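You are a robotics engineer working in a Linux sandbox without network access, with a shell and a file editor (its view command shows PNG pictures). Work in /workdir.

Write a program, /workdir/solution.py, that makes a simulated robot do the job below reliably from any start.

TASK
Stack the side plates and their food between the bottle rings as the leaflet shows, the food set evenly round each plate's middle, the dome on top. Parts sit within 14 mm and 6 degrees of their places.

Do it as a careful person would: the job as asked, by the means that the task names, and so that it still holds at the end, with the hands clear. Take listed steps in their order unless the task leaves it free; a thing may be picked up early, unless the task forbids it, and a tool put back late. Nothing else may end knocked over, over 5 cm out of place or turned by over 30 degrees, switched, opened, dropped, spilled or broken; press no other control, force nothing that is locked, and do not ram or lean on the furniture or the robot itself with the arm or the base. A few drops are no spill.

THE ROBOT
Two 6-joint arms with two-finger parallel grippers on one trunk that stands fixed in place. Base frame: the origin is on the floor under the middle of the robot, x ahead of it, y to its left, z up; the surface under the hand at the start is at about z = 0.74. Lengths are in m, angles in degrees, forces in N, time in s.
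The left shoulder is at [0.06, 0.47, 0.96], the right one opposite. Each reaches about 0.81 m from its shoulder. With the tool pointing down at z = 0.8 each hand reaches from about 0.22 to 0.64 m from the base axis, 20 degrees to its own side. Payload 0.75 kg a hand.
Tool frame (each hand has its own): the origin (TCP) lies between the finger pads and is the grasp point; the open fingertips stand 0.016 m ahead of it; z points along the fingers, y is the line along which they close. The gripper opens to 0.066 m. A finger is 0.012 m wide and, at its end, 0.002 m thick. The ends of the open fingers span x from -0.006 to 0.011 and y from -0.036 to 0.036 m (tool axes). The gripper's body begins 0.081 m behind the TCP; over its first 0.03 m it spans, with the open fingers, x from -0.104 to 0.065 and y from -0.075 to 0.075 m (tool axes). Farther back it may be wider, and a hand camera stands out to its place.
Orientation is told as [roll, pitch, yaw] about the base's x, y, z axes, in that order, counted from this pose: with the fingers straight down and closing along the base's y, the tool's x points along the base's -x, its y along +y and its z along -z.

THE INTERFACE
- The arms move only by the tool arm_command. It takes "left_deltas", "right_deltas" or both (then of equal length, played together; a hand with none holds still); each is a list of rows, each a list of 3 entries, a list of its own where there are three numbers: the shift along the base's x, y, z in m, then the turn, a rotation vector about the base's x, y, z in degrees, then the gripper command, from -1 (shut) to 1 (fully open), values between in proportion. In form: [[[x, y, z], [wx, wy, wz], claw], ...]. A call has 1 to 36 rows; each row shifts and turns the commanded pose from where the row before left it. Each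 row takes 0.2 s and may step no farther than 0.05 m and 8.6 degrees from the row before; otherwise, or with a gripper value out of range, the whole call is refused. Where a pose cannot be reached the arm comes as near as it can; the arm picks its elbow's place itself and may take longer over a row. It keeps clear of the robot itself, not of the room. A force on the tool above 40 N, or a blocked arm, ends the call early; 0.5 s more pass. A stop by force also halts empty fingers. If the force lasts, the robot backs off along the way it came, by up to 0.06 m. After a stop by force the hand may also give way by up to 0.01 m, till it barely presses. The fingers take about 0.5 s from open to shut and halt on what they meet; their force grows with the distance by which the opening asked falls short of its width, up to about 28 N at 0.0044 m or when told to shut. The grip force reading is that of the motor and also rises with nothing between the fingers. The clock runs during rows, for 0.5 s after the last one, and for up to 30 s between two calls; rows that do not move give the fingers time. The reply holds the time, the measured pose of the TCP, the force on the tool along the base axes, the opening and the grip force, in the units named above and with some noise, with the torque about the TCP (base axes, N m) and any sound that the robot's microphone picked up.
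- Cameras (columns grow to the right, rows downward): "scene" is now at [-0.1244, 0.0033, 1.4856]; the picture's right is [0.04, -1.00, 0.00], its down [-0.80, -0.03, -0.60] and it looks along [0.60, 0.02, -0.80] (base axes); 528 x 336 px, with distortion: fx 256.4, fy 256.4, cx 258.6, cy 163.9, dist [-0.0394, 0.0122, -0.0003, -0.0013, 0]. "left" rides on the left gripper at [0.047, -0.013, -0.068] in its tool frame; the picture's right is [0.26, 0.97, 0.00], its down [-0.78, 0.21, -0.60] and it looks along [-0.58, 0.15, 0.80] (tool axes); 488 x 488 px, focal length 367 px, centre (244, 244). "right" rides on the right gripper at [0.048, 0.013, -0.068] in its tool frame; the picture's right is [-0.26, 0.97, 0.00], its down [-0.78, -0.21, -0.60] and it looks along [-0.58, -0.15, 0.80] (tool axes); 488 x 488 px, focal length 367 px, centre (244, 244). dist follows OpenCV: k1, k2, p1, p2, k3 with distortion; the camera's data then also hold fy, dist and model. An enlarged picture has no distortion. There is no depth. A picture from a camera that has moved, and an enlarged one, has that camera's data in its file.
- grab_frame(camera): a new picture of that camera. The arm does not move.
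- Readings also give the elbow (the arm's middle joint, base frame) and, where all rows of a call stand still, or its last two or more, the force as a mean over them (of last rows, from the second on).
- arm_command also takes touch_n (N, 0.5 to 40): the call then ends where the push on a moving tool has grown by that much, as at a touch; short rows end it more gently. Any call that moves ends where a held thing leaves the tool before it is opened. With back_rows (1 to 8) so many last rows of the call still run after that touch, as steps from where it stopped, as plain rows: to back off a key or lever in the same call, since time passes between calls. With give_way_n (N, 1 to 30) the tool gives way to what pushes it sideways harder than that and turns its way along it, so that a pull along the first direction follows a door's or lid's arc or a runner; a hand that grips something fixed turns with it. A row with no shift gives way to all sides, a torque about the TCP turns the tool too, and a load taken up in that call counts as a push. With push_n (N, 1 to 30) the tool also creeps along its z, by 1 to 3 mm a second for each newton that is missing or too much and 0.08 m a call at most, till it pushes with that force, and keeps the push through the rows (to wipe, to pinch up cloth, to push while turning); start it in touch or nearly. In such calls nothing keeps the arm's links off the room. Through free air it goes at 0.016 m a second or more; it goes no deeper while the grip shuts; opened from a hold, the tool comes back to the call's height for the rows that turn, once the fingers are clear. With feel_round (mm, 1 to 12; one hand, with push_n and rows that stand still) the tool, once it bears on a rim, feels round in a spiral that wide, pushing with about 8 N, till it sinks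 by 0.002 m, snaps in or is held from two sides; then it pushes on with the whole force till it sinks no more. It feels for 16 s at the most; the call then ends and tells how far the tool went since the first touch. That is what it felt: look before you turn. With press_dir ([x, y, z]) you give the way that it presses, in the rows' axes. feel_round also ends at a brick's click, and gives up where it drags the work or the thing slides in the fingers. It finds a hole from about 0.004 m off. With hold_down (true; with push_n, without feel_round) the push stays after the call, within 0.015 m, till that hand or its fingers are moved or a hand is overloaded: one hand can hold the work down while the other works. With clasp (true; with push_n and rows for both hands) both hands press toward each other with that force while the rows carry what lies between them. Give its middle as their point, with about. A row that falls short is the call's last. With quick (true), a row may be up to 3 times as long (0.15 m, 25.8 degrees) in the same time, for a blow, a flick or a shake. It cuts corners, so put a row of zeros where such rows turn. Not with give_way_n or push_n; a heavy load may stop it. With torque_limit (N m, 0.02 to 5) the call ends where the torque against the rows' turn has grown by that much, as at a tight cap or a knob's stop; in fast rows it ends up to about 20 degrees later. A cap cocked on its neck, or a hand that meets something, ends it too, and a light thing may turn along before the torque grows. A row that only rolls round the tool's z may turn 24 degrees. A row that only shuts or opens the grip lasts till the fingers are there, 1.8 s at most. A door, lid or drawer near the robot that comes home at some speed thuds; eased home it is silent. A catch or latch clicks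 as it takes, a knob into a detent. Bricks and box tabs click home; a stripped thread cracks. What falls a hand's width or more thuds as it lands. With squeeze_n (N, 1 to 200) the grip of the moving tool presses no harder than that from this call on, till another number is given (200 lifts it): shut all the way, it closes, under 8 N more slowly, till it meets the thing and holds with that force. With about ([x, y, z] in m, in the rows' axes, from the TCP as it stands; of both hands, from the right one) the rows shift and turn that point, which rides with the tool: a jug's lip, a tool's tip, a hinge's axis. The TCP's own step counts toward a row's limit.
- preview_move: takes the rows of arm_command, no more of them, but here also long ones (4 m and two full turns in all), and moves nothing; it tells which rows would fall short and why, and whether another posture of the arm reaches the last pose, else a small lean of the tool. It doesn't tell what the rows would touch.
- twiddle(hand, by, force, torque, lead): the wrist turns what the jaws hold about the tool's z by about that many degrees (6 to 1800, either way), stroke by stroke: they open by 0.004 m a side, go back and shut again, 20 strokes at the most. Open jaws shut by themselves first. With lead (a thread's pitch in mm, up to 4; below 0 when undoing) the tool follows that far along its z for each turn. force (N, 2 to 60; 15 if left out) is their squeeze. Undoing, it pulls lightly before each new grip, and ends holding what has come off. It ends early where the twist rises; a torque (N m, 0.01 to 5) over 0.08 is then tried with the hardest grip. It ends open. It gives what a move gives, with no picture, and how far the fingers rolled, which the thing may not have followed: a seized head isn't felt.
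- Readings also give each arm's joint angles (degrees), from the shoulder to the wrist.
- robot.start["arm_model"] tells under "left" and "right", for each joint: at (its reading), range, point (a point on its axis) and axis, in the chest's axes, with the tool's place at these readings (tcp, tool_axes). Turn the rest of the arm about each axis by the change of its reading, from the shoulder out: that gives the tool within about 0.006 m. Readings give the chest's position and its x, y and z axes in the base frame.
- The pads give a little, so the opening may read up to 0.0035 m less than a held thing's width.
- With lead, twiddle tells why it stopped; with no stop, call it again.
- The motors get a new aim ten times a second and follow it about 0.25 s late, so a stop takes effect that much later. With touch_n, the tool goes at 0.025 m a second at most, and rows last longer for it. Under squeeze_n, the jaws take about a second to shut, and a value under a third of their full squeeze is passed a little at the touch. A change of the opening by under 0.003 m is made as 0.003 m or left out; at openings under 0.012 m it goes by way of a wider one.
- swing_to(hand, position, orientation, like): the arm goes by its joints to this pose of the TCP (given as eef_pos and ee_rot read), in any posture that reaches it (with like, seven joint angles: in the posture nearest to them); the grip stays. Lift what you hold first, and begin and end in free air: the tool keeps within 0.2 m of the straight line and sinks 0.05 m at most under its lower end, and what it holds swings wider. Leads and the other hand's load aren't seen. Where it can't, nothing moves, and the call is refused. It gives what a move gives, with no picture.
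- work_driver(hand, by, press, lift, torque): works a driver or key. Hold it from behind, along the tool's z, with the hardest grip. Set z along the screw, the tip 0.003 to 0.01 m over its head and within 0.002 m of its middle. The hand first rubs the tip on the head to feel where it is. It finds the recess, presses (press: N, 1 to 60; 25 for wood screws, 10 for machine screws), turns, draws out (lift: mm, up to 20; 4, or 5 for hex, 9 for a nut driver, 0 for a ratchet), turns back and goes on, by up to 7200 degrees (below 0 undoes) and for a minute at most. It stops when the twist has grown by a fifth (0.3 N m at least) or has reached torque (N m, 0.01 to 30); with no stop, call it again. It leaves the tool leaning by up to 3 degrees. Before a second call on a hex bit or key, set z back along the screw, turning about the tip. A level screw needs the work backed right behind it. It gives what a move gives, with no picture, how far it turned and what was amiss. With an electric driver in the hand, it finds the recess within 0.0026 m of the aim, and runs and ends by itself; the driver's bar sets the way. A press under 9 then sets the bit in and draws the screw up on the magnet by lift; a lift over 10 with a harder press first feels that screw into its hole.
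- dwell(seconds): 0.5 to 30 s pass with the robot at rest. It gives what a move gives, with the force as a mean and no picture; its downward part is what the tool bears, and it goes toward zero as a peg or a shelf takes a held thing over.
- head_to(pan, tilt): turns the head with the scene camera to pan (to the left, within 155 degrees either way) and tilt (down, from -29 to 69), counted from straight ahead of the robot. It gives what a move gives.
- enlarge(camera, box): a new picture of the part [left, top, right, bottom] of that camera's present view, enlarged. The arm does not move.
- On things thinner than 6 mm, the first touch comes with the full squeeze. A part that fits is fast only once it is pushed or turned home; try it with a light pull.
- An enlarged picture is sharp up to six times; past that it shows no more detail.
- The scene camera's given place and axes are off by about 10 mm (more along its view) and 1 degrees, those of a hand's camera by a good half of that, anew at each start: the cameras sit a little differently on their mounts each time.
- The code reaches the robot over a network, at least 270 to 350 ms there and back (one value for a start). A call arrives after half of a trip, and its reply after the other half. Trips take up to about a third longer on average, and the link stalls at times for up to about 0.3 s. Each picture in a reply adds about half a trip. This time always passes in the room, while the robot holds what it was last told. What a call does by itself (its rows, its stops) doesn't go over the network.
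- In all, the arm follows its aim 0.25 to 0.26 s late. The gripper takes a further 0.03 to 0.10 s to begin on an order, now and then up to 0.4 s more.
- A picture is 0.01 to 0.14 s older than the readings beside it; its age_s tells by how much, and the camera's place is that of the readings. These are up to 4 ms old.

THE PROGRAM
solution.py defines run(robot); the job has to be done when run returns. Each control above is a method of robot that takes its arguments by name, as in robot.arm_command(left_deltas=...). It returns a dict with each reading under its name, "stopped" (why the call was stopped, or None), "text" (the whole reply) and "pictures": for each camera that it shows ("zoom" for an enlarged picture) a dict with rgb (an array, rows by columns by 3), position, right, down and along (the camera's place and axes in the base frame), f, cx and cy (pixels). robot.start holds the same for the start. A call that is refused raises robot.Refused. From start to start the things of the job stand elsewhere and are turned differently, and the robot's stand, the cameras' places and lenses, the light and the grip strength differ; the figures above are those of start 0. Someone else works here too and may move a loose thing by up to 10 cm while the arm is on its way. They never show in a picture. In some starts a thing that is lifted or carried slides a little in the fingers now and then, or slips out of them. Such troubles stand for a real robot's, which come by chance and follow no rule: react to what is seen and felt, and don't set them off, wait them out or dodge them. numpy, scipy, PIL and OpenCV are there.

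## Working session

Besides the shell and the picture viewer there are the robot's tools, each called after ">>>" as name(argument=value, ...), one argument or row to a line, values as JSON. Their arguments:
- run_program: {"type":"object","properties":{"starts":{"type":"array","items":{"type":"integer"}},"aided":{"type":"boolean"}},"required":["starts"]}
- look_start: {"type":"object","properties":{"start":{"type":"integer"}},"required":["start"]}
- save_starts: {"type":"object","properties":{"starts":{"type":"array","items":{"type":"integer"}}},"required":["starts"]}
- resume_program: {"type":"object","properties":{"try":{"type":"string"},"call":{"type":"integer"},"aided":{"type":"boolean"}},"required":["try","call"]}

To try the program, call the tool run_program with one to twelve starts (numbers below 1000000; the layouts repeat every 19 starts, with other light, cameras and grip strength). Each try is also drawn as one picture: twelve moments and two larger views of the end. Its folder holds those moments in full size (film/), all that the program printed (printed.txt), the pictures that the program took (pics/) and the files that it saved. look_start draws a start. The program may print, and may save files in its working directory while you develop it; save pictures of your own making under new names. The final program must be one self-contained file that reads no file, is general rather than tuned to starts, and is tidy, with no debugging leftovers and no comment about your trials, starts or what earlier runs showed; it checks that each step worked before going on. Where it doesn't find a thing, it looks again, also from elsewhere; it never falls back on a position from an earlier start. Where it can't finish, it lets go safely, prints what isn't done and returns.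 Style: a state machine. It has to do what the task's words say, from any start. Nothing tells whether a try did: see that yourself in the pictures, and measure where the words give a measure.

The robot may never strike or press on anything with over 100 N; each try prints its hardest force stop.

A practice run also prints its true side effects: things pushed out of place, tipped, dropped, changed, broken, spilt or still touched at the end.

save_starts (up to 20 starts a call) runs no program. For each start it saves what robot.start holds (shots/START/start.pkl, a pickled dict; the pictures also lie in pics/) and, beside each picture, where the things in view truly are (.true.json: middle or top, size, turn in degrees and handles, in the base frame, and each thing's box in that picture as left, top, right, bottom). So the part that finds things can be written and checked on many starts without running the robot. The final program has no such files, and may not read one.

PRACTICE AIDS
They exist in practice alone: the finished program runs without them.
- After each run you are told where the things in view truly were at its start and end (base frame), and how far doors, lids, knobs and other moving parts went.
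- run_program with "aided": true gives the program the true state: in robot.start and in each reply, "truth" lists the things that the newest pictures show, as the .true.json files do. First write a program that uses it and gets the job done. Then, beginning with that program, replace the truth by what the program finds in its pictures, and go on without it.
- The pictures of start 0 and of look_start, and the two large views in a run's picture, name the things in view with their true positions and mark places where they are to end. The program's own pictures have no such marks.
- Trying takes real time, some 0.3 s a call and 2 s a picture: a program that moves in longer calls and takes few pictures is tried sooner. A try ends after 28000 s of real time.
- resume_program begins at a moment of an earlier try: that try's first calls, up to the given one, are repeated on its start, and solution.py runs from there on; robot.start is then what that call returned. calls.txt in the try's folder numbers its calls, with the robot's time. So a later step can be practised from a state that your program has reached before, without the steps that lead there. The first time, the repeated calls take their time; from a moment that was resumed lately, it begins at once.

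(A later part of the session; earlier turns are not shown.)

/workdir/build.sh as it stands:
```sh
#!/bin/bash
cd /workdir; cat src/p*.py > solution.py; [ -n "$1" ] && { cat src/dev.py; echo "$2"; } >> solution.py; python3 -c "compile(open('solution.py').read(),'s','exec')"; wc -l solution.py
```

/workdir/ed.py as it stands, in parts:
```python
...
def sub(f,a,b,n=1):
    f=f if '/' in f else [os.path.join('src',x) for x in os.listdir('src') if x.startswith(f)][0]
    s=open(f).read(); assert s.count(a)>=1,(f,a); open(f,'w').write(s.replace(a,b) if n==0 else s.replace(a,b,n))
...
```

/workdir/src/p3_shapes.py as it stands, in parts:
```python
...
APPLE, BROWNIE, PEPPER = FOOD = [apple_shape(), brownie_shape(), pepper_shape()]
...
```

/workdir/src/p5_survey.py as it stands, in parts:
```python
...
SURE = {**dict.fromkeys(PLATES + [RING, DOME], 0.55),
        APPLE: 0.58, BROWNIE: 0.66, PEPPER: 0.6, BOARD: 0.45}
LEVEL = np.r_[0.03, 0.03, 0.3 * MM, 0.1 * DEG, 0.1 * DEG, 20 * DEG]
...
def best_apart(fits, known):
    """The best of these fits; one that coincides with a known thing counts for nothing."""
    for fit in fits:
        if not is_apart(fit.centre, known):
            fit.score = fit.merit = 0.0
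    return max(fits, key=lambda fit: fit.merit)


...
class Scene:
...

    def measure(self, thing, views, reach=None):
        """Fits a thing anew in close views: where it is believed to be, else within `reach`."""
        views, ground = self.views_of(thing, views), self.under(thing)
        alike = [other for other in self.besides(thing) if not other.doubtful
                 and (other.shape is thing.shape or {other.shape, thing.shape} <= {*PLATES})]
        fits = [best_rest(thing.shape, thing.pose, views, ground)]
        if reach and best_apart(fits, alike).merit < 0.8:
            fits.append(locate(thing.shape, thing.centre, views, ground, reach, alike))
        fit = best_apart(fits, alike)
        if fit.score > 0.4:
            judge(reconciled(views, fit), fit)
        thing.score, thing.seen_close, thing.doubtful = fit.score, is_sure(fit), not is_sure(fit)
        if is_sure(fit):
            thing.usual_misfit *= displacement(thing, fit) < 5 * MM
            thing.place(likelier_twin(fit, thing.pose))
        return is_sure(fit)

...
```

```bash
cd /workdir && cat src/p9*
```

```text
# ---------------------------------------------------------------- the job

RING_HEIGHT = 0.06
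STOREY = PLATE_FLOOR + RING_HEIGHT
PLACE_TOLERANCE, TURN_TOLERANCE = 14 * MM, 6 * DEG
MOST_MOVES, MOST_TRIES, MOST_INSPECTIONS, MOST_SEARCHES, MOST_MISHAPS = 70, 10, 60, 4, 25
STRAY_REACH = 0.12
DROPS = {0: 0.0, 2 * MM: 2.0, 4 * MM: 5.0, 7 * MM: 9.0}


@dataclass(eq=False)
class Place:
    """A place in the leaflet's stack: `radius` and `bearing` count from its plate's middle."""
    shape: Shape
    storey: int
    radius: float = 0.0
    bearing: float = 0.0
    yaw: float = 0.0
    tries: int = 0
    filled: bool = False

    def goal(self, middle):
        support = TABLE_Z + self.storey * STOREY + PLATE_FLOOR * (self.shape not in PLATES)
        spot = middle[:2] + self.radius * np.array([np.cos(self.bearing), np.sin(self.bearing)])
        return level_pose(self.shape, spot, self.yaw, support)

    def misfit(self, thing, goal):
        """How far a thing is off this place, as a share of what the task allows."""
        off = distance(thing, Thing(self.shape, goal)) / PLACE_TOLERANCE
        turned = tilt(thing.pose) if self.shape is not PEPPER else 0
        if self.shape.symmetry:
            period = 2 * np.pi / self.shape.symmetry
            turned = np.hypot(turned, wrapped(heading(thing.pose) - self.yaw, period))
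        return max(off / (3 if self.shape is NAVY else 1), turned / TURN_TOLERANCE)

    def allowance(self):
        """The misfit that is let pass: little at first, more where setting it right fails."""
        return 0.9 if self.filled else min(0.4 + 0.1 * self.tries, 0.85)


def leaflet():
    def round_the_middle(shape, storey, radius, bearings, yaw):
        return [Place(shape, storey, radius, bearing * DEG, (bearing + yaw) * DEG)
                for bearing in bearings]

    return [Place(NAVY, 0), *round_the_middle(APPLE, 0, 0.030, (330, 90, 210), 90), Place(RING, 0),
            Place(BLUE, 1), *round_the_middle(BROWNIE, 1, 0.023, (0, 180), 90), Place(RING, 1),
            Place(PATTERNED, 2), *round_the_middle(PEPPER, 2, 0.021, (0, 180), -90), Place(DOME, 2)]


class State(enum.Enum):
    START = enum.auto()
    CALIBRATE = enum.auto()
    SURVEY = enum.auto()
    DECIDE = enum.auto()
    INSPECT = enum.auto()
    SEARCH = enum.auto()
    APPROACH = enum.auto()
    GRIP = enum.auto()
    LIFT = enum.auto()
    CARRY = enum.auto()
    SET_DOWN = enum.auto()
    CHECK = enum.auto()
    RECOVER = enum.auto()
    FINISH = enum.auto()
    DONE = enum.auto()


class Job:
    """The state machine. Each state is the method of its name, and gives the next state."""

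    def __init__(self, robot):
        self.body = Body(robot)
        self.scene = Scene()
        self.places = leaflet()
        self.site = None
        self.place = None
        self.move = None
        self.holding = False
        self.moves = self.inspections = self.searches = self.mishaps = 0
        self.trouble = None

    def run(self):
        state = State.START
        while state is not State.DONE:
            try:
                state = getattr(self, state.name.lower())()
            except (Mishap, self.body.robot.Refused) as mishap:
                print(f'{state.name.lower()}: {mishap}')
                self.mishaps += 1
                self.trouble = mishap
                state = State.DONE if state is State.FINISH else State.RECOVER

    # ---- shared steps

    def ground(self):
        if self.scene.table is None:
            return Ground(np.zeros(MAP_SHAPE, np.float32)).blanketed()
        return self.scene.ground(self.move.thing if self.holding else None)

    def park(self):
        for arm in self.body.arms:
            rest = pose([0.29, 0.36 * arm.side, 1.16], DOWN)
            if deviation(arm.tool, rest) > 0.04:
                self.body.travel(arm, rest, self.ground().blanketed(),
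                                 margins=(0.05, 0.024, 0.012, 0.004))
            if not arm.in_step:
                self.body.take_step(arm)
            if arm.claw < 1:
                self.body.grip(arm, FULL_OPENING)

    def table_view(self):
        tiles = [square_grid(0.25, 0.25, 1.15 * X, 0.9 * Y) + [0.53, y, TABLE_Z]
                 for y in (0.52, -0.52, 0)]
        if self.site is not None:
            tiles.append(circle(0.1, TABLE_Z) + np.r_[self.site, 0])
            tiles[-1][::2, 2] += 2.5 * STOREY
        pictures = [self.body.overview] + [self.body.scene_picture(tile) for tile in tiles]
        return self.body.hide_arms(top_view(pictures, self.body.head), 4)

    def first_look(self):
        """Forgets all, and finds the table and the things anew."""
        view = self.table_view()
        self.scene = Scene()
        self.scene.table = map_table(view)
        for thing in self.scene.discover(view):
            thing.doubtful = not is_sure(thing) or is_toppled(thing)
        self.scene.table = map_table(view, self.scene.things)
        return view

    def close_views(self, frame):
        """Views of the moved thing at this pose, from its hand's camera and from the head."""
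        points = apply(frame, self.move.thing.shape.skin[::9])
        return [self.body.hand_view(self.move.arm), self.body.scene_view(points)]

    def views_from_sides(self, arm, point, count):
        ground = self.ground().blanketed()
        return list(self.body.tour(arm, vantages(arm, point, ground, count), ground))

    def measure_hold(self):
        """Checks that the thing is in the hand, and finds how far it has swung in the fingers."""
        move, shape = self.move, self.move.thing.shape
        views = self.close_views(move.arm.tool @ inverse(move.hold))
        if not move.is_held():
            raise Mishap(f'the {shape.name} is no longer between the fingers')
        if shape in PLATES:
            move.allow_for_droop()
        squash = move.arm.opening + MM / 2 if shape is BROWNIE else move.width
        move.thing.place(fit_in_hand(shape, move.arm.tool, move.hold, squash / move.width, views))
        before, move.hold = move.hold, inverse(move.thing.pose) @ move.arm.tool
        return np.linalg.norm(twist_between(before, move.hold)[3:])

    def release_plan(self, goal):
        """The cost, tool pose and opening with which the thing, as it is held, is let go there."""
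        move, ground, plans = self.move, self.ground(), []
        handling = replace(HANDLING[move.thing.shape], holds=[(move.hold, move.width, 0.0)])
        for drop, price in DROPS.items():
            costs, frames, openings = rate_holds(move.arm, handling, raised(goal, drop), ground,
                                                 RELEASE_SPARES, [price])
            plans.append((costs[0], frames[0] @ move.hold, openings[0]))
        return min(plans, key=lambda plan: plan[0])

    def building_site(self):
        """The lowest plate's middle once it is in use, else the best place for that plate."""
        scene, navy = self.scene, self.scene.of(NAVY)[0]
        if self.places[0].filled and (np.linalg.norm(navy.centre[:2] - self.site) < 0.035
                                      or any(bears(navy, other) for other in scene.besides(navy))):
            return navy.centre[:2]
        return choose_site(self.body.arms, scene.things, scene.table)

    def next_place(self):
        """The first place that is not filled, its goal pose, and the things that are stacked."""
        stacked, middle = [], self.site
        for _, group in itertools.groupby(self.places, lambda place: (place.shape, place.storey)):
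            empty = []
            for place in group:
                goal = place.goal(self.site if place.shape in PLATES else middle)
                fitting = [thing for thing in self.scene.of(place.shape)
                           if place.misfit(thing, goal) < place.allowance()]
                place.filled = bool(fitting)
                stacked += fitting[:1]
                empty += [] if fitting else [(place, goal)]
            if empty:
                return *empty[0], stacked
            if place.shape in PLATES:
                middle = stacked[-1].centre
        return None, None, stacked

    def tasks(self, goal, loose):
        """Lists of (thing, goal) to choose from, the more welcome list first.

        What lies astray on the stack, or is trapped by it, comes first, from the top down.
        """
        wanted = [thing for thing in loose if thing.shape is self.place.shape]
        strays = [thing for thing in loose
                  if thing.trapped or reach_toward(thing, self.site) < 0.08]
        if not strays or self.place.shape is NAVY:
            return [[(thing, goal) for thing in wanted]]
        tops = {thing: thing.skin()[:, 2].max() for thing in strays}
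        upper = [thing for thing in strays if tops[thing] > max(tops.values()) - 0.01]
        room = apply(goal, self.place.shape.skin)
        fitting = [thing for thing in upper if thing in wanted
                   and self.scene.table.bearing(set(strays) - {thing}).gap(room, 0) > 0]
        return [[(thing, goal) for thing in fitting], [(thing, None) for thing in upper]]

    def best_move(self, tasks, without=(), keep_clear=()):
        """The best move of the first list that has one, as if the things `without` were gone."""
        scene, arms, keep_clear = self.scene, self.body.arms, [self.site, *keep_clear]
        for choice in tasks:
            move = cheapest(
                plan_move(arms, thing, goal, scene.ground(thing, *without), keep_clear)
                for thing, goal in choice
                if not any(bears(thing, other) for other in scene.besides(thing, *without)))
            if move:
                return move
        return None

    def clearing_move(self, tasks, loose, stacked):
        """A move that sets aside a thing, if need be off the stack, that blocks all the tasks."""
        blocked = [thing for thing, _ in tasks[-1]]
        points = [thing.centre for thing in blocked] + [self.site]
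        near = sorted((thing for thing in loose if thing not in blocked),
                      key=lambda thing: min(reach_toward(thing, point) for point in points))[:6]
        suspects = near + sorted(stacked, key=lambda thing: -thing.centre[2])
        for count in range(1, len(suspects) + 1):
            if self.best_move(tasks, suspects[:count]):
                for thing in blocked:
                    thing.trapped |= count > len(near)
                culprits = suspects[len(near):count] or suspects[count - 1::-1]
                return self.best_move([[(thing, None)] for thing in culprits], (), points)
        return None

    def give_up(self, trouble):
        self.trouble = trouble
        return State.FINISH

    # ---- states

    def start(self):
        self.park()
        self.body.face_table(0, 48)
        return State.CALIBRATE

    def calibrate(self):
        """Learns where the cameras and the hands truly are, from the large things on the table."""
        for rig in [self.body.head] + self.body.arms:
            rig.offset[:] = 0
        view = self.first_look()
        landmarks = [thing for thing in self.scene.things
                     if thing.shape in LANDMARKS and is_sure(thing)]
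        if len(landmarks) < 3:
            raise Mishap('too few things show on the table')
        for thing in landmarks:
            thing.place(level_pose(thing.shape, thing.centre, heading(thing.pose), TABLE_Z))
        pairs = [(view, thing) for thing in landmarks]
        adjust(pairs, {self.body.head: Head.SPREAD, **dict.fromkeys(landmarks, LEVEL)}, 8 * MM)
        for arm in self.body.arms:
            pairs += calibrate_arm(self.body, arm, landmarks, self.ground())
            self.park()
        adjust_all(self.body, pairs, 1 + 0.1 * self.mishaps)
        self.body.calibrated = True
        self.first_look()
        return State.DECIDE

    def survey(self):
        """With the hands out of the way, checks what is believed and looks for what is missing."""
        self.park()
        view = self.table_view()
        self.scene.check(view)
        for thing in self.scene.discover(view):
            thing.doubtful = thing.shape is not BOARD
        return State.DECIDE

    def decide(self):
        scene = self.scene
        self.move = None
        if scene.doubtful():
            return State.INSPECT
        if scene.lacking():
            return State.SEARCH
        self.site = self.building_site()
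        self.place, goal, stacked = self.next_place()
        if self.place is None:
            return State.FINISH
        if self.moves == MOST_MOVES or self.place.tries == MOST_TRIES:
            return self.give_up(f'the {self.place.shape.name} does not stay in its place')
        loose = scene.besides(*stacked, *scene.of(BOARD))
        tasks = self.tasks(goal, loose)
        self.move = self.best_move(tasks)
        if not self.move:
            for thing, _ in tasks[-1]:
                thing.doubtful = not thing.seen_close
            if scene.doubtful():
                return State.INSPECT
            self.move = self.clearing_move(tasks, loose, stacked)
        if not self.move:
            return self.give_up(f'no hand can bring the {self.place.shape.name} to its place')
        self.moves += 1
        return State.APPROACH

    def inspect(self):
        """Looks from several sides at a thing that is in doubt, and for it round about."""
        scene = self.scene
        thing = min(scene.doubtful(), key=lambda thing: (thing.shape in FOOD, thing.centre[2]))
        self.inspections += 1
        if self.inspections > MOST_INSPECTIONS:
            return self.give_up(f'the {thing.shape.name} cannot be made out')
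        views = [self.body.scene_view(thing.centre + circle(STRAY_REACH + thing.shape.radius, 0))]
        for arm in sorted(self.body.arms, key=lambda arm: -arm.side * thing.centre[1]):
            if len(views) < 3:
                views += self.views_from_sides(arm, thing.centre, 3)
                self.park()
        if thing.seen_close and not enough_shows(thing.shape, scene.shows(thing, views)):
            thing.doubtful = False
        elif not scene.measure(thing, views, STRAY_REACH):
            scene.things.remove(thing)
            scene.mirages.append(thing)
        return State.SURVEY

    def search(self):
        """Looks for what is missing with the hands' cameras, and then again with the head's."""
        scene = self.scene
        self.searches += 1
        if self.searches > MOST_SEARCHES:
            return self.give_up('not found: ' + ', '.join(shape.name for shape in scene.lacking()))
        scene.mirages.clear()
        for arm in self.body.arms:
            for x, y in itertools.product((0.36, 0.58), (0.1, 0.35, 0.6)):
                point = np.array([x, y * arm.side, TABLE_Z])
                for view in self.views_from_sides(arm, point, 1) if scene.lacking() else []:
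                    for thing in scene.discover(view):
                        thing.doubtful = True
                        if not is_sure(thing):
                            scene.things.remove(thing)
            self.park()
        return State.SURVEY

    def approach(self):
        """Hovers over the thing and looks, till it lies where the grasp was planned for."""
        body, scene, arm, thing = self.body, self.scene, self.move.arm, self.move.thing
        for _ in range(4):
            hover = backed(self.move.start @ self.move.hold, HOVER)
            body.travel(arm, hover, scene.ground())
            body.settle(arm, hover, 3 * MM)
            before = thing.pose
            if not scene.measure(thing, self.close_views(before)):
                raise Mishap(f'the {thing.shape.name} is not where it was seen')
            change = twist_between(before, thing.pose)
            self.move.start = thing.pose @ inverse(before) @ self.move.start
            if np.linalg.norm(change[:3]) < 4 * MM and np.linalg.norm(change[3:]) < 6 * DEG:
                scene.check(self.table_view(), thing)
                if scene.doubtful():
                    self.move = None
                return State.GRIP if self.move else State.SURVEY
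            plan = Pickup(arm, thing, scene.ground(thing)).transfer(self.move.goal)
            if not np.isfinite(plan.cost):
                break
            self.move = plan
        raise Mishap(f'there is no sure grasp on the {thing.shape.name}')

    def grip(self):
        body, move, arm = self.body, self.move, self.move.arm
        grasp = move.start @ move.hold
        body.grip(arm, move.opening)
        body.settle(arm, backed(grasp, 0.035), 2 * MM)
        body.descend(arm, grasp)
        move.hold = inverse(move.start) @ arm.tool
        body.grip(arm, 0, squeeze_n=HANDLING[move.thing.shape].squeeze)
        if not move.is_held():
            raise Mishap(f'the fingers did not close on the {move.thing.shape.name}')
        move.width = max(move.width, arm.opening)
        self.holding = True
        return State.LIFT

    def lift(self):
        arm, shape = self.move.arm, self.move.thing.shape
        self.body.slide(arm, raised(arm.tool, 0.03))
        if self.measure_hold() > (6 + self.mishaps / 2) * DEG and shape in PLATES:
            raise Mishap(f'the {shape.name} hangs loosely in the fingers')
        return State.CARRY

    def carry(self):
        """Brings the thing over its goal, and looks there how it lies in the hand."""
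        body, move, arm = self.body, self.move, self.move.arm
        for _ in range(4):
            cost, tool, _ = self.release_plan(move.goal)
            if not np.isfinite(cost):
                break
            hover = raised(tool, 0.035)
            body.travel(arm, hover, self.ground(), move.load(), HANDLING[move.thing.shape].pace)
            body.settle(arm, hover, 2.5 * MM)
            self.measure_hold()
            cost, corrected, _ = self.release_plan(move.goal)
            change = twist_between(tool, corrected)
            if np.isfinite(cost) and np.abs(change / np.r_[[6 * MM] * 3, [5 * DEG] * 3]).max() < 1:
                return State.SET_DOWN
        raise Mishap(f'the {move.thing.shape.name} cannot be set down as it is held')

    def set_down(self):
        body, move, arm = self.body, self.move, self.move.arm
        _, tool, opening = self.release_plan(move.goal)
        body.settle(arm, raised(tool, 0.028), 2.5 * MM)
        body.descend(arm, raised(tool, 5 * MM))
        body.slide(arm, raised(tool, -0.5 * MM), free=False)
        body.grip(arm, opening)
        self.holding = False
        self.place.tries += move.thing.shape is self.place.shape
        move.thing.place(arm.tool @ inverse(move.hold))
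        move.thing.doubtful, move.thing.trapped, move.thing.usual_misfit = True, False, 0.0
        body.slide(arm, backed(arm.tool, HOVER), free=False)
        return State.CHECK

    def check(self):
        """Measures where the thing, and all that lies by it, has come to rest."""
        scene, moved = self.scene, self.move.thing
        self.body.grip(self.move.arm, FULL_OPENING)
        views = self.close_views(moved.pose)
        scene.measure(moved, views)
        for thing in scene.besides(moved, *scene.of(BOARD)):
            if distance(thing, moved) < 0.08 and scene.shows(thing, views[:1]) > 0.8:
                scene.measure(thing, views)
        scene.mirages.clear()
        self.move = None
        return State.SURVEY

    def recover(self):
        """Gets the hand clear; what it still holds goes down on the nearest free spot."""
        if self.mishaps > MOST_MISHAPS:
            return State.FINISH
        if self.move:
            self.move.arm.failed_grasps.append(self.move.start @ self.move.hold)
        if self.holding and self.move.is_held() and self.move.rescues < 2:
            return self.rescue()
        self.let_go()
        return State.SURVEY if self.body.calibrated else State.START

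    def rescue(self):
        move = self.move
        move.rescues += 1
        self.body.slide(move.arm, raised(move.arm.tool, 0.01), free=False)
        self.measure_hold()
        shape, frame, spots = move.thing.shape, move.thing.pose, [move.start]
        for axes in [np.eye(3), frame[:3, :3]] if is_askew(move.thing) else [np.eye(3)]:
            spots += free_spots(shape, self.ground(), [self.site], [move.arm.shoulder], axes)
        move.goal = min(spots, key=lambda spot: self.release_plan(spot)[0]
                        + 10 * np.linalg.norm((spot - frame)[:3, 3]))
        return State.CARRY

    def let_go(self):
        """Opens the hand, as low down as it can be, and draws it back."""
        move, self.move = self.move, None
        if move is None:
            return
        arm, thing = move.arm, move.thing
        if self.holding:
            self.holding = False
            ground, frame = self.scene.ground(thing), arm.tool @ inverse(move.hold)
            fall = np.clip(ground.gap(apply(frame, thing.shape.skin), 0), 0, frame[2, 3] - TABLE_Z)
            thing.place(raised(frame, -fall))
            thing.doubtful = True
            if move.is_held():
                room = ground.gap(apply(arm.tool, tool_skin(arm.opening)), 2 * MM)
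                self.body.slide(arm, raised(arm.tool, -max(min(fall, room) - 3 * MM, 0)), free=False)
        self.body.grip(arm, max(arm.opening, move.width + 12 * MM))
        self.body.slide(arm, backed(arm.tool, HOVER), free=False)

    def finish(self):
        left = [place.shape.name for place in self.places if not place.filled]
        if left:
            print(f'Not done ({self.trouble}). Still to be stacked: {", ".join(left)}.')
        else:
            print('The stack is complete.')
        self.let_go()
        self.park()
        return State.DONE


def run(robot):
    Job(robot).run()
```

```bash
cd /workdir && cat ed.py && python3 - <<'EOF'
from ed import *
sub('p5',"APPLE: 0.58, BROWNIE","APPLE: 0.5, BROWNIE")
sub('p5','''    def measure(self, thing, views, reach=None):
        """Fits a thing anew in close views: where it is believed to be, else within `reach`."""''','''    def measure(self, thing, views, reach=0.0):
        """Fits a thing anew in close views: as it is believed to lie, else within `reach`."""''')
sub('p5',"        if reach and best_apart(fits, alike).merit < 0.8:","        if best_apart(fits, alike).merit < (0.8 if reach else 0.6):")
EOF
./build.sh dev; cat rp.py; cat pr.sh; cat t_iv.py
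```

```text
import os; os.chdir('/workdir')
def sub(f,a,b,n=1):
    f=f if '/' in f else [os.path.join('src',x) for x in os.listdir('src') if x.startswith(f)][0]
    s=open(f).read(); assert s.count(a)>=1,(f,a); open(f,'w').write(s.replace(a,b) if n==0 else s.replace(a,b,n))
def between(f,a,b,new):
    f=f if '/' in f else [os.path.join('src',x) for x in os.listdir('src') if x.startswith(f)][0]
    s=open(f).read(); i=s.index(a); j=s.index(b,i+1) if b else len(s); open(f,'w').write(s[:i]+new+s[j:])
2480 solution.py
"offline replay of a logged state"
from lib import *
import zlib
SH={s.name:s for s in PLATES+FOOD+[RING,DOME,BOARD]}
class Replay:
    class Refused(Exception): pass
    def __init__(s,d):
        s.d=d if '/' in d else glob.glob(f'/workdir/runs/{d}')[0]; L=pickle.load(open(s.d+'/log.pkl','rb')); s.replies,s.snaps,s.tables=L['replies'],L['snaps'],L['tables']; s.i=1; s.start=s.get(0)
    def get(s,i):
        if not hasattr(s,'files'):
            F=sorted(glob.glob(s.d+'/pics/*.png'),key=lambda f:int(os.path.basename(f).split('_')[0]))[3:]
            s.files=dict(zip([k for k,r in enumerate(s.replies) if k and r['pictures']],F))
        r=dict(s.replies[i]); r['pictures']={c:{**p,'n':i+1,'rgb':cv2.imread(s.files[i] if i else f"{s.d}/pics/000_{c}.png")[...,::-1]} for c,p in r['pictures'].items()}
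        if r.get('truth'): s.truth=r['truth']
        return r
    def pic(s,name):
        while s.replies[s.i]['call']!=name:
            if 'left_width' in s.replies[s.i]: s.body.read(s.replies[s.i])
            s.i+=1
        s.i+=1; return s.get(s.i-1)
    def grab_frame(s,**k): return s.pic('grab_frame')
    def enlarge(s,**k): return s.pic('enlarge')
    def arm_command(s,**k):
        if s.i<len(s.replies) and s.replies[s.i]['call'] in('arm_command','head_to','swing_to'): s.i+=1
        return next(r for r in s.replies[:s.i][::-1] if 'left_width' in r)
    head_to=swing_to=arm_command
    def job(s,k):
        n=copy.deepcopy(s.snaps[k]); j=Job(s); b=s.body=j.body; s.i=n['call']; s.truth=n['truth']
        for a,v in zip(b.arms,n['arms']): vars(a).update(v)
        b.head.offset=n['head']; b.calibrated=n['calibrated']
        if n['overview']: b.overview=s.get(n['overview']-1)['pictures']['zoom']
        T=j.scene.things=[Thing(SH[a],p) for a,p in n['things']]
        for t,f in zip(T,n.get('flags',[])): t.doubtful,t.seen_close,t.usual_misfit,t.trapped=(*f,False)[:4]
        if n.get('place') is not None: j.place=j.places[n['place']]
        if n['table']: j.scene.table=Ground(np.frombuffer(zlib.decompress(s.tables[n['table']]),np.float32).reshape(MAP_SHAPE).copy())
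        j.site,j.holding=n['site'],n['holding']
        for p,(a,f) in zip(j.places,n['places']): p.tries,p.filled=a,f
        m=n['move']
        if m: j.move=Transfer(**{**{k:v for k,v in m.items() if k in Transfer.__dataclass_fields__},'arm':b.arms[m['arm']],'thing':T[m['thing']] if isinstance(m['thing'],int) else Thing(SH[m['thing'][0]],m['thing'][1])})
        return j
    def err(s,t):
        c=[u for u in s.truth if shape_of(u['name']) is t.shape]
        if not c: return None
        u=min(c,key=lambda u:np.linalg.norm(u['centre']-t.centre))
        return np.r_[(t.centre-u['centre'])/MM,wrapped(heading(t.pose)-u['yaw']*DEG,2*np.pi/t.shape.symmetry)/DEG if t.shape.symmetry else 0,tilt(t.pose)/DEG,u['tilt']].round(1)
#!/bin/bash
# pr.sh RUN from to : compact view of the log
awk -v a=${2:-0} -v b=${3:-999} '{k=$1+0; if ($2 ~ /^c[0-9]/) cur=k; if (cur>=a && cur<=b && length($0)>2) print substr($0,1,'${4:-230}')}' $(ls /workdir/runs/$1/states.txt /workdir/runs/$1/printed.txt 2>/dev/null | tail -1) | sed 's/  */ /g; s/ \[[0-9]*s\]//'
"t_iv.py RUN:k,.. : replay INSPECT states and draw the views with the best fit"
from sv import *
def inspect_views(R,k):
    j=R.job(k); sc=j.scene; got=[]
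    end=R.snaps[k+1]['call']; t=min(sc.doubtful(), key=lambda thing: (thing.shape in FOOD, thing.centre[2]))
    V=[j.body.scene_view(t.centre+circle(STRAY_REACH+t.shape.radius,0))]
    for i in range(R.i,end):
        r=R.replies[i]
        if r['call']=='grab_frame': V.append(j.body.hand_view(next(a for a in j.body.arms if a.name==r['kw']['camera'])))
    return j,t,V
if __name__=='__main__':
  ims=[];lab=[]
  for a in sys.argv[1:]:
    d,ks=a.split(':'); R=Replay(d)
    for k in map(int,ks.split(',')):
        j,t,V=inspect_views(R,k); sc=j.scene; V=sc.views_of(t,V); g=sc.under(t)
        f=max([best_rest(t.shape,t.pose,V,g),locate(t.shape,t.centre,V,g,STRAY_REACH,[o for o in sc.of(t.shape) if o is not t])],key=lambda f:f.merit)
        print(k,R.err(f),f.centre,round(f.score,2),[np.round(agreement([v],f),2) for v in V])
        for v in V[:4]: ims.append(crop(v,[f],f,pad=2)); lab.append(str(k))
  mont(ims,4,'v/o.png',None,lab)
```

>>> run_program(
  starts=[64,65,68,69,70,71,72,73,74,75],
  aided=true,
)

```text
start 64: the program ran to its end; ended at 1236 s after 687 calls; force stops 0; side effects: none; picture: runs/018_start64/film.png
truly, at the start (base frame, m): navy side plate middle [0.604, -0.098, 0.75], turned -92.0 degrees; pale blue side plate middle [0.588, 0.146, 0.75], turned -107.0 degrees; patterned side plate middle [0.687, -0.362, 0.75], turned -98.0 degrees; bottle ring middle [0.37, 0.277, 0.77], turned -93.0 degrees; bottle ring middle [0.385, 0.104, 0.77], turned -94.0 degrees; bottle dome middle [0.422, -0.398, 0.792], turned -97.0 degrees; apple piece middle [0.43, -0.047, 0.764], turned -98.0 degrees; apple piece middle [0.374, -0.044, 0.764], turned -98.0 degrees; apple piece middle [0.428, -0.132, 0.764], turned -93.0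 degrees; brownie middle [0.324, -0.108, 0.76], turned 175.0 degrees; brownie middle [0.437, -0.247, 0.763], turned 160.0 degrees; mini pepper middle [0.365, -0.194, 0.761], turned 1.0 degrees; mini pepper middle [0.342, -0.251, 0.761], turned 161.0 degrees; snack board middle [0.397, -0.135, 0.745], turned -92.0 degrees
truly, at the end (base frame, m): navy side plate middle [0.516, -0.603, 0.75], turned 148.0 degrees; pale blue side plate middle [0.517, -0.6, 0.816], turned 140.0 degrees; patterned side plate middle [0.514, -0.602, 0.882], turned -147.0 degrees; bottle ring middle [0.517, -0.6, 0.842], turned 89.0 degrees; bottle ring middle [0.516, -0.6, 0.776], turned -180.0 degrees; bottle dome middle [0.516, -0.603, 0.93], turned -91.0 degrees; apple piece middle [0.491, -0.616, 0.76], turned -60.0 degrees; apple piece middle [0.517, -0.572, 0.76], turned 180.0 degrees; brownie middle [0.495, -0.597, 0.825], turned 90.0 degrees; mini pepper middle [0.539, -0.605, 0.889], turned -92.0 degrees; mini pepper middle [0.498, -0.605, 0.889], turned 89.0 degrees
approach: the bottle ring is not where it was seen | The stack is complete. | moves 18 mishaps 1 calls 688 sim 1234.3 real 1307

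start 65: the program ran to its end; ended at 1854 s after 959 calls; force stops 1, the hardest at 40 N; side effects: none; picture: runs/018_start65/film.png
truly, at the start (base frame, m): navy side plate middle [0.591, -0.129, 0.75], turned -94.0 degrees; pale blue side plate middle [0.585, 0.11, 0.75], turned -72.0 degrees; patterned side plate middle [0.605, -0.494, 0.75], turned -15.0 degrees; bottle ring middle [0.495, 0.329, 0.77], turned -75.0 degrees; bottle ring middle [0.368, 0.099, 0.77], turned -91.0 degrees; bottle dome middle [0.39, -0.438, 0.792], turned -86.0 degrees; apple piece middle [0.412, -0.065, 0.764], turned -95.0 degrees; apple piece middle [0.356, -0.065, 0.764], turned -95.0 degrees; apple piece middle [0.477, -0.323, 0.754], turned -87.0 degrees; brownie middle [0.404, -0.145, 0.763], turned -176.0 degrees; brownie middle [0.584, -0.275, 0.753], turned -71.0 degrees; mini pepper middle [0.354, -0.215, 0.761], turned 4.0 degrees; mini pepper middle [0.339, -0.272, 0.761], turned -34.0 degrees; snack board middle [0.383, -0.155, 0.745], turned -90.0 degrees
truly, at the end (base frame, m): navy side plate middle [0.428, -0.622, 0.75], turned 132.0 degrees; pale blue side plate middle [0.427, -0.621, 0.816], turned 173.0 degrees; patterned side plate middle [0.428, -0.621, 0.882], turned -55.0 degrees; bottle ring middle [0.428, -0.62, 0.842], turned -179.0 degrees; bottle ring middle [0.426, -0.621, 0.776], turned 90.0 degrees; bottle dome middle [0.428, -0.623, 0.93], turned -90.0 degrees; apple piece middle [0.401, -0.636, 0.76], turned -59.0 degrees; apple piece middle [0.426, -0.59, 0.76], turned 180.0 degrees; brownie middle [0.403, -0.622, 0.825], turned -90.0 degrees; mini pepper middle [0.449, -0.623, 0.889], turned -90.0 degrees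; mini pepper middle [0.407, -0.622, 0.889], turned 90.0 degrees
grip: something is in the way of the left hand | grip: the fingers did not close on the bottle ring | grip: something is in the way of the left hand | grip: something is in the way of the left hand | grip: the fingers did not close on the bottle ring | grip: the fingers did not close on the bottle ring | approach: stopped in row 3 (left hand): the force on the tool passed i | The stack is complete. | moves 24 mishaps 11 calls 960 sim 1852.2 real 1739

start 68: the program ran to its end; ended at 1226 s after 648 calls; force stops 0; side effects: none; picture: runs/018_start68/film.png
truly, at the start (base frame, m): navy side plate middle [0.551, -0.148, 0.75], turned -92.0 degrees; pale blue side plate middle [0.532, 0.102, 0.75], turned -78.0 degrees; patterned side plate middle [0.581, -0.468, 0.75], turned -84.0 degrees; bottle ring middle [0.326, 0.228, 0.77], turned -88.0 degrees; bottle ring middle [0.322, 0.011, 0.77], turned -95.0 degrees; bottle dome middle [0.337, -0.56, 0.792], turned -48.0 degrees; apple piece middle [0.363, -0.116, 0.764], turned -96.0 degrees; apple piece middle [0.307, -0.116, 0.764], turned -96.0 degrees; apple piece middle [0.365, -0.201, 0.764], turned -90.0 degrees; brownie middle [0.288, -0.194, 0.763], turned 56.0 degrees; brownie middle [0.365, -0.291, 0.763], turned -85.0 degrees; mini pepper middle [0.568, -0.304, 0.751], turned 11.0 degrees; mini pepper middle [0.294, -0.277, 0.761], turned 87.0 degrees; snack board middle [0.333, -0.205, 0.745], turned -90.0 degrees
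truly, at the end (base frame, m): navy side plate middle [0.499, -0.681, 0.75], turned -173.0 degrees; pale blue side plate middle [0.506, -0.683, 0.816], turned 150.0 degrees; patterned side plate middle [0.502, -0.682, 0.882], turned -107.0 degrees; bottle ring middle [0.505, -0.682, 0.842], turned 90.0 degrees; bottle ring middle [0.501, -0.68, 0.776], turned -180.0 degrees; bottle dome middle [0.503, -0.685, 0.93], turned -1.0 degrees; apple piece middle [0.475, -0.699, 0.76], turned -62.0 degrees; apple piece middle [0.503, -0.658, 0.76], turned 175.0 degrees; brownie middle [0.485, -0.683, 0.825], turned -91.0 degrees; mini pepper middle [0.483, -0.684, 0.889], turned 90.0 degrees; mini pepper middle [0.525, -0.683, 0.889], turned -91.0 degrees
carry: stopped in row 6 (right hand): the held thing left the tool; th | carry: stopped in row 30 (right hand): the held thing left the tool; t | The stack is complete. | moves 16 mishaps 2 calls 649 sim 1223.6 real 1302

start 69: the program ran to its end; ended at 1271 s after 665 calls; force stops 0; side effects: none; picture: runs/018_start69/film.png
truly, at the start (base frame, m): navy side plate middle [0.591, -0.136, 0.75], turned -102.0 degrees; pale blue side plate middle [0.603, 0.124, 0.75], turned -96.0 degrees; patterned side plate middle [0.649, -0.379, 0.75], turned -84.0 degrees; bottle ring middle [0.391, 0.297, 0.77], turned -107.0 degrees; bottle ring middle [0.388, 0.104, 0.77], turned -68.0 degrees; bottle dome middle [0.394, -0.489, 0.792], turned 173.0 degrees; apple piece middle [0.42, -0.049, 0.764], turned -94.0 degrees; apple piece middle [0.364, -0.051, 0.764], turned -94.0 degrees; apple piece middle [0.424, -0.134, 0.764], turned -89.0 degrees; brownie middle [0.324, -0.148, 0.761],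 turned 29.0 degrees; brownie middle [0.434, -0.255, 0.763], turned 78.0 degrees; mini pepper middle [0.366, -0.201, 0.761], turned 5.0 degrees; mini pepper middle [0.341, -0.266, 0.761], turned 55.0 degrees; snack board middle [0.393, -0.14, 0.745], turned -88.0 degrees
truly, at the end (base frame, m): navy side plate middle [0.556, -0.612, 0.75], turned 170.0 degrees; pale blue side plate middle [0.554, -0.611, 0.816], turned 166.0 degrees; patterned side plate middle [0.556, -0.614, 0.882], turned -133.0 degrees; bottle ring middle [0.554, -0.61, 0.842], turned -180.0 degrees; bottle ring middle [0.557, -0.609, 0.776], turned -179.0 degrees; bottle dome middle [0.559, -0.614, 0.93], turned -89.0 degrees; apple piece middle [0.53, -0.627, 0.76], turned -59.0 degrees; apple piece middle [0.557, -0.582, 0.76], turned -179.0 degrees; brownie middle [0.531, -0.61, 0.825], turned -90.0 degrees; brownie middle [0.578, -0.609, 0.825], turned 91.0 degrees; mini pepper middle [0.579, -0.615, 0.889], turned -90.0 degrees; mini pepper middle [0.537, -0.616, 0.889], turned 90.0 degrees
carry: stopped in row 11 (right hand): the held thing left the tool; t | The stack is complete. | moves 17 mishaps 1 calls 666 sim 1268.5 real 1330

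start 70: the program ran to its end; ended at 1214 s after 654 calls; force stops 0; side effects: none; picture: runs/018_start70/film.png
truly, at the start (base frame, m): navy side plate middle [0.535, 0.038, 0.75], turned 166.0 degrees; pale blue side plate middle [0.543, 0.276, 0.75], turned -92.0 degrees; patterned side plate middle [0.563, -0.296, 0.75], turned 179.0 degrees; bottle ring middle [0.387, 0.454, 0.77], turned -90.0 degrees; bottle ring middle [0.323, 0.253, 0.77], turned -93.0 degrees; bottle dome middle [0.332, -0.275, 0.792], turned 152.0 degrees; apple piece middle [0.355, 0.073, 0.764], turned -94.0 degrees; apple piece middle [0.299, 0.072, 0.764], turned -94.0 degrees; apple piece middle [0.359, -0.012, 0.764], turned -89.0 degrees; brownie middle [0.282, 0.001, 0.763], turned -7.0 degrees; brownie middle [0.361, -0.102, 0.763], turned -84.0 degrees; mini pepper middle [0.299, -0.078, 0.761], turned 5.0 degrees; mini pepper middle [0.3, -0.126, 0.761], turned 7.0 degrees; snack board middle [0.327, -0.018, 0.745], turned -89.0 degrees
truly, at the end (base frame, m): navy side plate middle [0.472, -0.49, 0.75], turned 38.0 degrees; pale blue side plate middle [0.472, -0.49, 0.816], turned -174.0 degrees; patterned side plate middle [0.469, -0.489, 0.882], turned 138.0 degrees; bottle ring middle [0.47, -0.489, 0.776], turned -89.0 degrees; bottle ring middle [0.471, -0.488, 0.842], turned -89.0 degrees; bottle dome middle [0.469, -0.487, 0.93], turned 90.0 degrees; apple piece middle [0.446, -0.507, 0.76], turned -60.0 degrees; apple piece middle [0.47, -0.458, 0.76], turned -179.0 degrees; brownie middle [0.448, -0.489, 0.825], turned -90.0 degrees; mini pepper middle [0.447, -0.487, 0.889], turned 91.0 degrees; mini pepper middle [0.49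, -0.488, 0.889], turned -89.0 degrees
The stack is complete. | moves 16 mishaps 0 calls 655 sim 1212.2 real 1292

start 71: the program ran to its end; ended at 1430 s after 801 calls; force stops 2, the hardest at 48 N; side effects: none; picture: runs/018_start71/film.png
truly, at the start (base frame, m): navy side plate middle [0.536, -0.095, 0.75], turned 178.0 degrees; pale blue side plate middle [0.538, 0.169, 0.75], turned -98.0 degrees; patterned side plate middle [0.575, -0.346, 0.75], turned -96.0 degrees; bottle ring middle [0.328, 0.318, 0.77], turned -82.0 degrees; bottle ring middle [0.327, 0.116, 0.77], turned -93.0 degrees; bottle dome middle [0.377, -0.407, 0.792], turned -176.0 degrees; apple piece middle [0.36, -0.012, 0.764], turned -97.0 degrees; apple piece middle [0.304, -0.011, 0.764], turned -97.0 degrees; apple piece middle [0.36, -0.097, 0.764], turned -92.0 degrees; brownie middle [0.299, -0.126, 0.763], turned 13.0 degrees; brownie middle [0.359, -0.187, 0.763], turned -86.0 degrees; mini pepper middle [0.288, -0.195, 0.761], turned 167.0 degrees; mini pepper middle [0.383, -0.291, 0.751], turned -10.0 degrees; snack board middle [0.329, -0.101, 0.745], turned -91.0 degrees
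truly, at the end (base frame, m): navy side plate middle [0.528, 0.404, 0.75], turned -57.0 degrees; pale blue side plate middle [0.525, 0.402, 0.816], turned -60.0 degrees; patterned side plate middle [0.523, 0.408, 0.882], turned 38.0 degrees; bottle ring middle [0.523, 0.401, 0.842], turned -89.0 degrees; bottle ring middle [0.524, 0.399, 0.776], turned -1.0 degrees; bottle dome middle [0.523, 0.408, 0.93], turned 0.0 degrees; apple piece middle [0.496, 0.385, 0.76], turned -60.0 degrees; brownie middle [0.5, 0.402, 0.825], turned -90.0 degrees; mini pepper middle [0.544, 0.407, 0.889], turned -90.0 degrees; mini pepper middle [0.5, 0.407, 0.89], turned 90.0 degrees
grip: stopped in row 12 (left hand): the force on the tool passed its  | survey: stopped in row 3 (left hand): the force on the tool passed its | The stack is complete. | moves 21 mishaps 2 calls 802 sim 1428.3 real 1489

start 72: the program ran to its end; ended at 1233 s after 670 calls; force stops 0; side effects: none; picture: runs/018_start72/film.png
truly, at the start (base frame, m): navy side plate middle [0.581, -0.022, 0.75], turned -89.0 degrees; pale blue side plate middle [0.602, 0.267, 0.75], turned -101.0 degrees; patterned side plate middle [0.638, -0.309, 0.75], turned -71.0 degrees; bottle ring middle [0.381, 0.401, 0.77], turned 176.0 degrees; bottle ring middle [0.387, 0.218, 0.77], turned -78.0 degrees; bottle dome middle [0.412, -0.324, 0.792], turned -89.0 degrees; apple piece middle [0.418, 0.019, 0.764], turned -93.0 degrees; apple piece middle [0.362, 0.017, 0.764], turned -93.0 degrees; apple piece middle [0.424, -0.066, 0.764], turned -88.0 degrees; brownie middle [0.348, -0.066, 0.763], turned -77.0 degrees; brownie middle [0.438, -0.188, 0.763], turned 101.0 degrees; mini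 pepper middle [0.314, -0.28, 0.751], turned -94.0 degrees; mini pepper middle [0.301, 0.055, 0.751], turned 78.0 degrees; snack board middle [0.393, -0.072, 0.745], turned -87.0 degrees; stacking leaflet middle [0.853, 0.249, 0.873], turned -88.0 degrees
truly, at the end (base frame, m): navy side plate middle [0.52, -0.513, 0.75], turned 137.0 degrees; pale blue side plate middle [0.522, -0.515, 0.816], turned 139.0 degrees; patterned side plate middle [0.523, -0.516, 0.882], turned -98.0 degrees; bottle ring middle [0.521, -0.514, 0.842], turned 0.0 degrees; bottle ring middle [0.52, -0.513, 0.776], turned 90.0 degrees; bottle dome middle [0.526, -0.515, 0.93], turned -90.0 degrees; apple piece middle [0.497, -0.53, 0.76], turned -60.0 degrees; apple piece middle [0.521, -0.482, 0.76], turned -179.0 degrees; brownie middle [0.498, -0.515, 0.825], turned 90.0 degrees; mini pepper middle [0.542, -0.514, 0.889], turned -91.0 degrees; mini pepper middle [0.502, -0.517, 0.889], turned 91.0 degrees
The stack is complete. | moves 17 mishaps 0 calls 671 sim 1231.1 real 1313

start 73: the program ran to its end; ended at 1207 s after 652 calls; force stops 0; side effects: none; picture: runs/018_start73/film.png
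truly, at the start (base frame, m): navy side plate middle [0.609, -0.105, 0.75], turned -91.0 degrees; pale blue side plate middle [0.578, 0.137, 0.75], turned -85.0 degrees; patterned side plate middle [0.626, -0.418, 0.75], turned 31.0 degrees; bottle ring middle [0.374, 0.258, 0.77], turned -98.0 degrees; bottle ring middle [0.39, 0.081, 0.77], turned -92.0 degrees; bottle dome middle [0.406, -0.403, 0.792], turned -98.0 degrees; apple piece middle [0.418, -0.068, 0.764], turned -96.0 degrees; apple piece middle [0.362, -0.067, 0.764], turned -96.0 degrees; apple piece middle [0.419, -0.153, 0.764], turned -91.0 degrees; brownie middle [0.357, -0.151, 0.763], turned -91.0 degrees; brownie middle [0.418, -0.243, 0.763], turned -86.0 degrees; mini pepper middle [0.333, -0.211, 0.761], turned 160.0 degrees; mini pepper middle [0.362, -0.28, 0.761], turned 90.0 degrees; snack board middle [0.387, -0.157, 0.745], turned -91.0 degrees
truly, at the end (base frame, m): navy side plate middle [0.481, -0.604, 0.75], turned 152.0 degrees; pale blue side plate middle [0.478, -0.603, 0.816], turned 151.0 degrees; patterned side plate middle [0.479, -0.603, 0.882], turned -8.0 degrees; bottle ring middle [0.476, -0.603, 0.842], turned 91.0 degrees; bottle ring middle [0.481, -0.606, 0.776], turned -179.0 degrees; bottle dome middle [0.481, -0.605, 0.93], turned -89.0 degrees; apple piece middle [0.482, -0.573, 0.76], turned -178.0 degrees; apple piece middle [0.455, -0.62, 0.76], turned -61.0 degrees; brownie middle [0.456, -0.602, 0.825], turned -90.0 degrees; mini pepper middle [0.46, -0.606, 0.889], turned 91.0 degrees; mini pepper middle [0.503, -0.604, 0.889], turned -89.0 degrees
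lift: stopped in row 7 (right hand): the held thing left the tool; the | The stack is complete. | moves 17 mishaps 1 calls 653 sim 1204.7 real 1270

start 74: the program ran to its end; ended at 1112 s after 584 calls; force stops 0; side effects: none; picture: runs/018_start74/film.png
truly, at the start (base frame, m): navy side plate middle [0.587, -0.168, 0.75], turned -78.0 degrees; pale blue side plate middle [0.586, 0.071, 0.75], turned -176.0 degrees; patterned side plate middle [0.618, -0.414, 0.75], turned 0.0 degrees; bottle ring middle [0.49, 0.294, 0.77], turned -100.0 degrees; bottle ring middle [0.398, 0.131, 0.77], turned -95.0 degrees; bottle dome middle [0.41, -0.46, 0.792], turned -95.0 degrees; apple piece middle [0.412, -0.06, 0.764], turned -102.0 degrees; apple piece middle [0.357, -0.054, 0.764], turned -102.0 degrees; apple piece middle [0.405, -0.144, 0.764], turned -97.0 degrees; brownie middle [0.339, -0.151, 0.763], turned -178.0 degrees; brownie middle [0.407, -0.262, 0.763], turned 7.0 degrees; mini pepper middle [0.338, -0.202, 0.761], turned -3.0 degrees; mini pepper middle [0.332, -0.319, 0.751], turned -97.0 degrees; snack board middle [0.373, -0.146, 0.745], turned -96.0 degrees
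truly, at the end (base frame, m): navy side plate middle [0.537, -0.622, 0.75], turned -164.0 degrees; pale blue side plate middle [0.54, -0.623, 0.816], turned 65.0 degrees; patterned side plate middle [0.538, -0.622, 0.882], turned -33.0 degrees; bottle ring middle [0.539, -0.622, 0.842], turned -179.0 degrees; bottle ring middle [0.537, -0.624, 0.776], turned -180.0 degrees; bottle dome middle [0.536, -0.623, 0.93], turned -90.0 degrees; apple piece middle [0.512, -0.638, 0.76], turned -58.0 degrees; apple piece middle [0.539, -0.593, 0.76], turned -179.0 degrees; brownie middle [0.516, -0.622, 0.825], turned 90.0 degrees; brownie middle [0.561, -0.622, 0.825], turned -90.0 degrees; mini pepper middle [0.562, -0.625, 0.889], turned -90.0 degrees; mini pepper middle [0.522, -0.624, 0.889], turned 90.0 degrees
The stack is complete. | moves 15 mishaps 0 calls 585 sim 1109.2 real 1194

start 75: the program ran to its end; ended at 1189 s after 642 calls; force stops 0; side effects: none; picture: runs/018_start75/film.png
truly, at the start (base frame, m): navy side plate middle [0.585, -0.144, 0.75], turned -167.0 degrees; pale blue side plate middle [0.591, 0.151, 0.75], turned -94.0 degrees; patterned side plate middle [0.625, -0.42, 0.75], turned -3.0 degrees; bottle ring middle [0.389, 0.244, 0.77], turned -93.0 degrees; bottle ring middle [0.37, 0.086, 0.77], turned -89.0 degrees; bottle dome middle [0.381, -0.448, 0.792], turned -79.0 degrees; apple piece middle [0.398, -0.063, 0.764], turned -92.0 degrees; apple piece middle [0.342, -0.067, 0.764], turned -92.0 degrees; apple piece middle [0.405, -0.148, 0.764], turned -87.0 degrees; brownie middle [0.305, -0.144, 0.762], turned 48.0 degrees; brownie middle [0.432, -0.241, 0.763], turned -85.0 degrees; mini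 pepper middle [0.349, -0.217, 0.761], turned 7.0 degrees; mini pepper middle [0.312, -0.284, 0.758], turned -151.0 degrees; snack board middle [0.374, -0.155, 0.745], turned -86.0 degrees
truly, at the end (base frame, m): navy side plate middle [0.533, -0.616, 0.75], turned 127.0 degrees; pale blue side plate middle [0.535, -0.618, 0.816], turned 140.0 degrees; patterned side plate middle [0.535, -0.618, 0.882], turned -34.0 degrees; bottle ring middle [0.534, -0.616, 0.842], turned -179.0 degrees; bottle ring middle [0.534, -0.615, 0.776], turned -180.0 degrees; bottle dome middle [0.538, -0.62, 0.93], turned -90.0 degrees; apple piece middle [0.511, -0.632, 0.76], turned -60.0 degrees; apple piece middle [0.534, -0.588, 0.76], turned -180.0 degrees; brownie middle [0.514, -0.618, 0.825], turned -89.0 degrees; mini pepper middle [0.557, -0.62, 0.889], turned -89.0 degrees; mini pepper middle [0.515, -0.621, 0.889], turned 90.0 degrees
approach: there is no sure grasp on the pepper | The stack is complete. | moves 16 mishaps 1 calls 643 sim 1187.2 real 1273
```

```bash
cd /workdir; cat > pr.sh <<'EOF'
#!/bin/bash
# pr.sh RUN from to : compact view of the log
f=/workdir/runs/$1/states.txt; [ -f $f ] || f=/workdir/runs/$1/printed.txt
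awk -v a=${2:-0} -v b=${3:-999} '{k=$1+0; if ($2 ~ /^c[0-9]/) cur=k; if (cur>=a && cur<=b && length($0)>2) print substr($0,1,'${4:-230}')}' $f | sed 's/  */ /g; s/ \[[0-9]*s\]//'
EOF
./pr.sh 018_start65 0 2 300; grep -nE "^[a-z_]+:" runs/018_start65/states.txt | cut -c1-330; ./pr.sh 018_start71 0 2 300;  grep -nE "^[a-z_]+:" runs/018_start71/states.txt | cut -c1-400
```

```text
 0 c0 start
 1 c6 calibrate n=14 pale(-3 -2 0 y0 t0/0) navy(-4 -3 0 y0 t0/0) patt(-4 -5 -0 y0 t0/0) bott(-2 -0 -0 y-0 t0/0) bott(-4 -2 -0 y0 t0/0) dome(-5 -4 -0 y0 t0/0) boar -
 left [ 0.5 -0.2 -0.1 -2. 1.9 0.9 4.5 1.4 -0.6 -0.1 0.1 0.1 1.1 0.2 10. -0. -0.2 -0.1]
 right [ 0.6 0.4 0.2 -2.3 1. 0.3 -0.2 -2. 0.4 -0.2 -0.5 0.1 12. 1.3 -3.9 -0.2 -0.5 -0. ]
 head [-15.8 -5.9 11.6 1.4 -0.2 0.5]
 2 c64 decide right navy plate cost 2.0 w4/20 to [ 42.5 -62.7 75. ] tilt 0>0
52:set_down: something is in the way of the left hand
56:set_down: something is in the way of the left hand
60:set_down: something is in the way of the left hand
99:grip: something is in the way of the left hand
108:grip: something is in the way of the left hand
114:grip: the fingers did not close on the bottle ring
123:grip: something is in the way of the left hand
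129:grip: something is in the way of the left hand
138:grip: the fingers did not close on the bottle ring
147:grip: the fingers did not close on the bottle ring
152:approach: stopped in row 3 (left hand): the force on the tool passed its limit at 40 N (the readings are from after the stop); the commanded pose is now the measured one
 0 c0 start
 1 c6 calibrate n=14 pale(3 0 0 y0 t0/0) navy(3 -1 -0 y0 t0/0) patt(4 -2 -0 y0 t0/0) bott(3 2 -0 y-0 t0/0) bott(3 0 -0 y0 t0/0) dome(3 -3 -0 y0 t0/0) boar -
 left [ 1. 0.2 -0.1 -3.7 -1.1 0.5 -0.2 4.4 1. -0.3 0. 0.1 -8.7 2.2 2.7 0.3 0.3 -0.5]
 right [ 0.5 -0.1 0.2 -1.8 -0.6 0.8 1.5 -0.7 1.9 -0.1 0.1 0.1 1.2 1.6 -7. 0.3 0.2 0.1]
 head [-1.5 -7. 0.3 -0.4 0.4 -0.6]
 2 c62 decide left navy plate cost 3.2 w4/20 to [52.9 40.5 75. ] tilt 0>0
113:grip: stopped in row 12 (left hand): the force on the tool passed its limit at 43 N (the readings are from after the stop); the commanded pose is now the measured one
116:survey: stopped in row 3 (left hand): the force on the tool passed its limit at 48 N (the readings are from after the stop); the commanded pose is now the measured one
```

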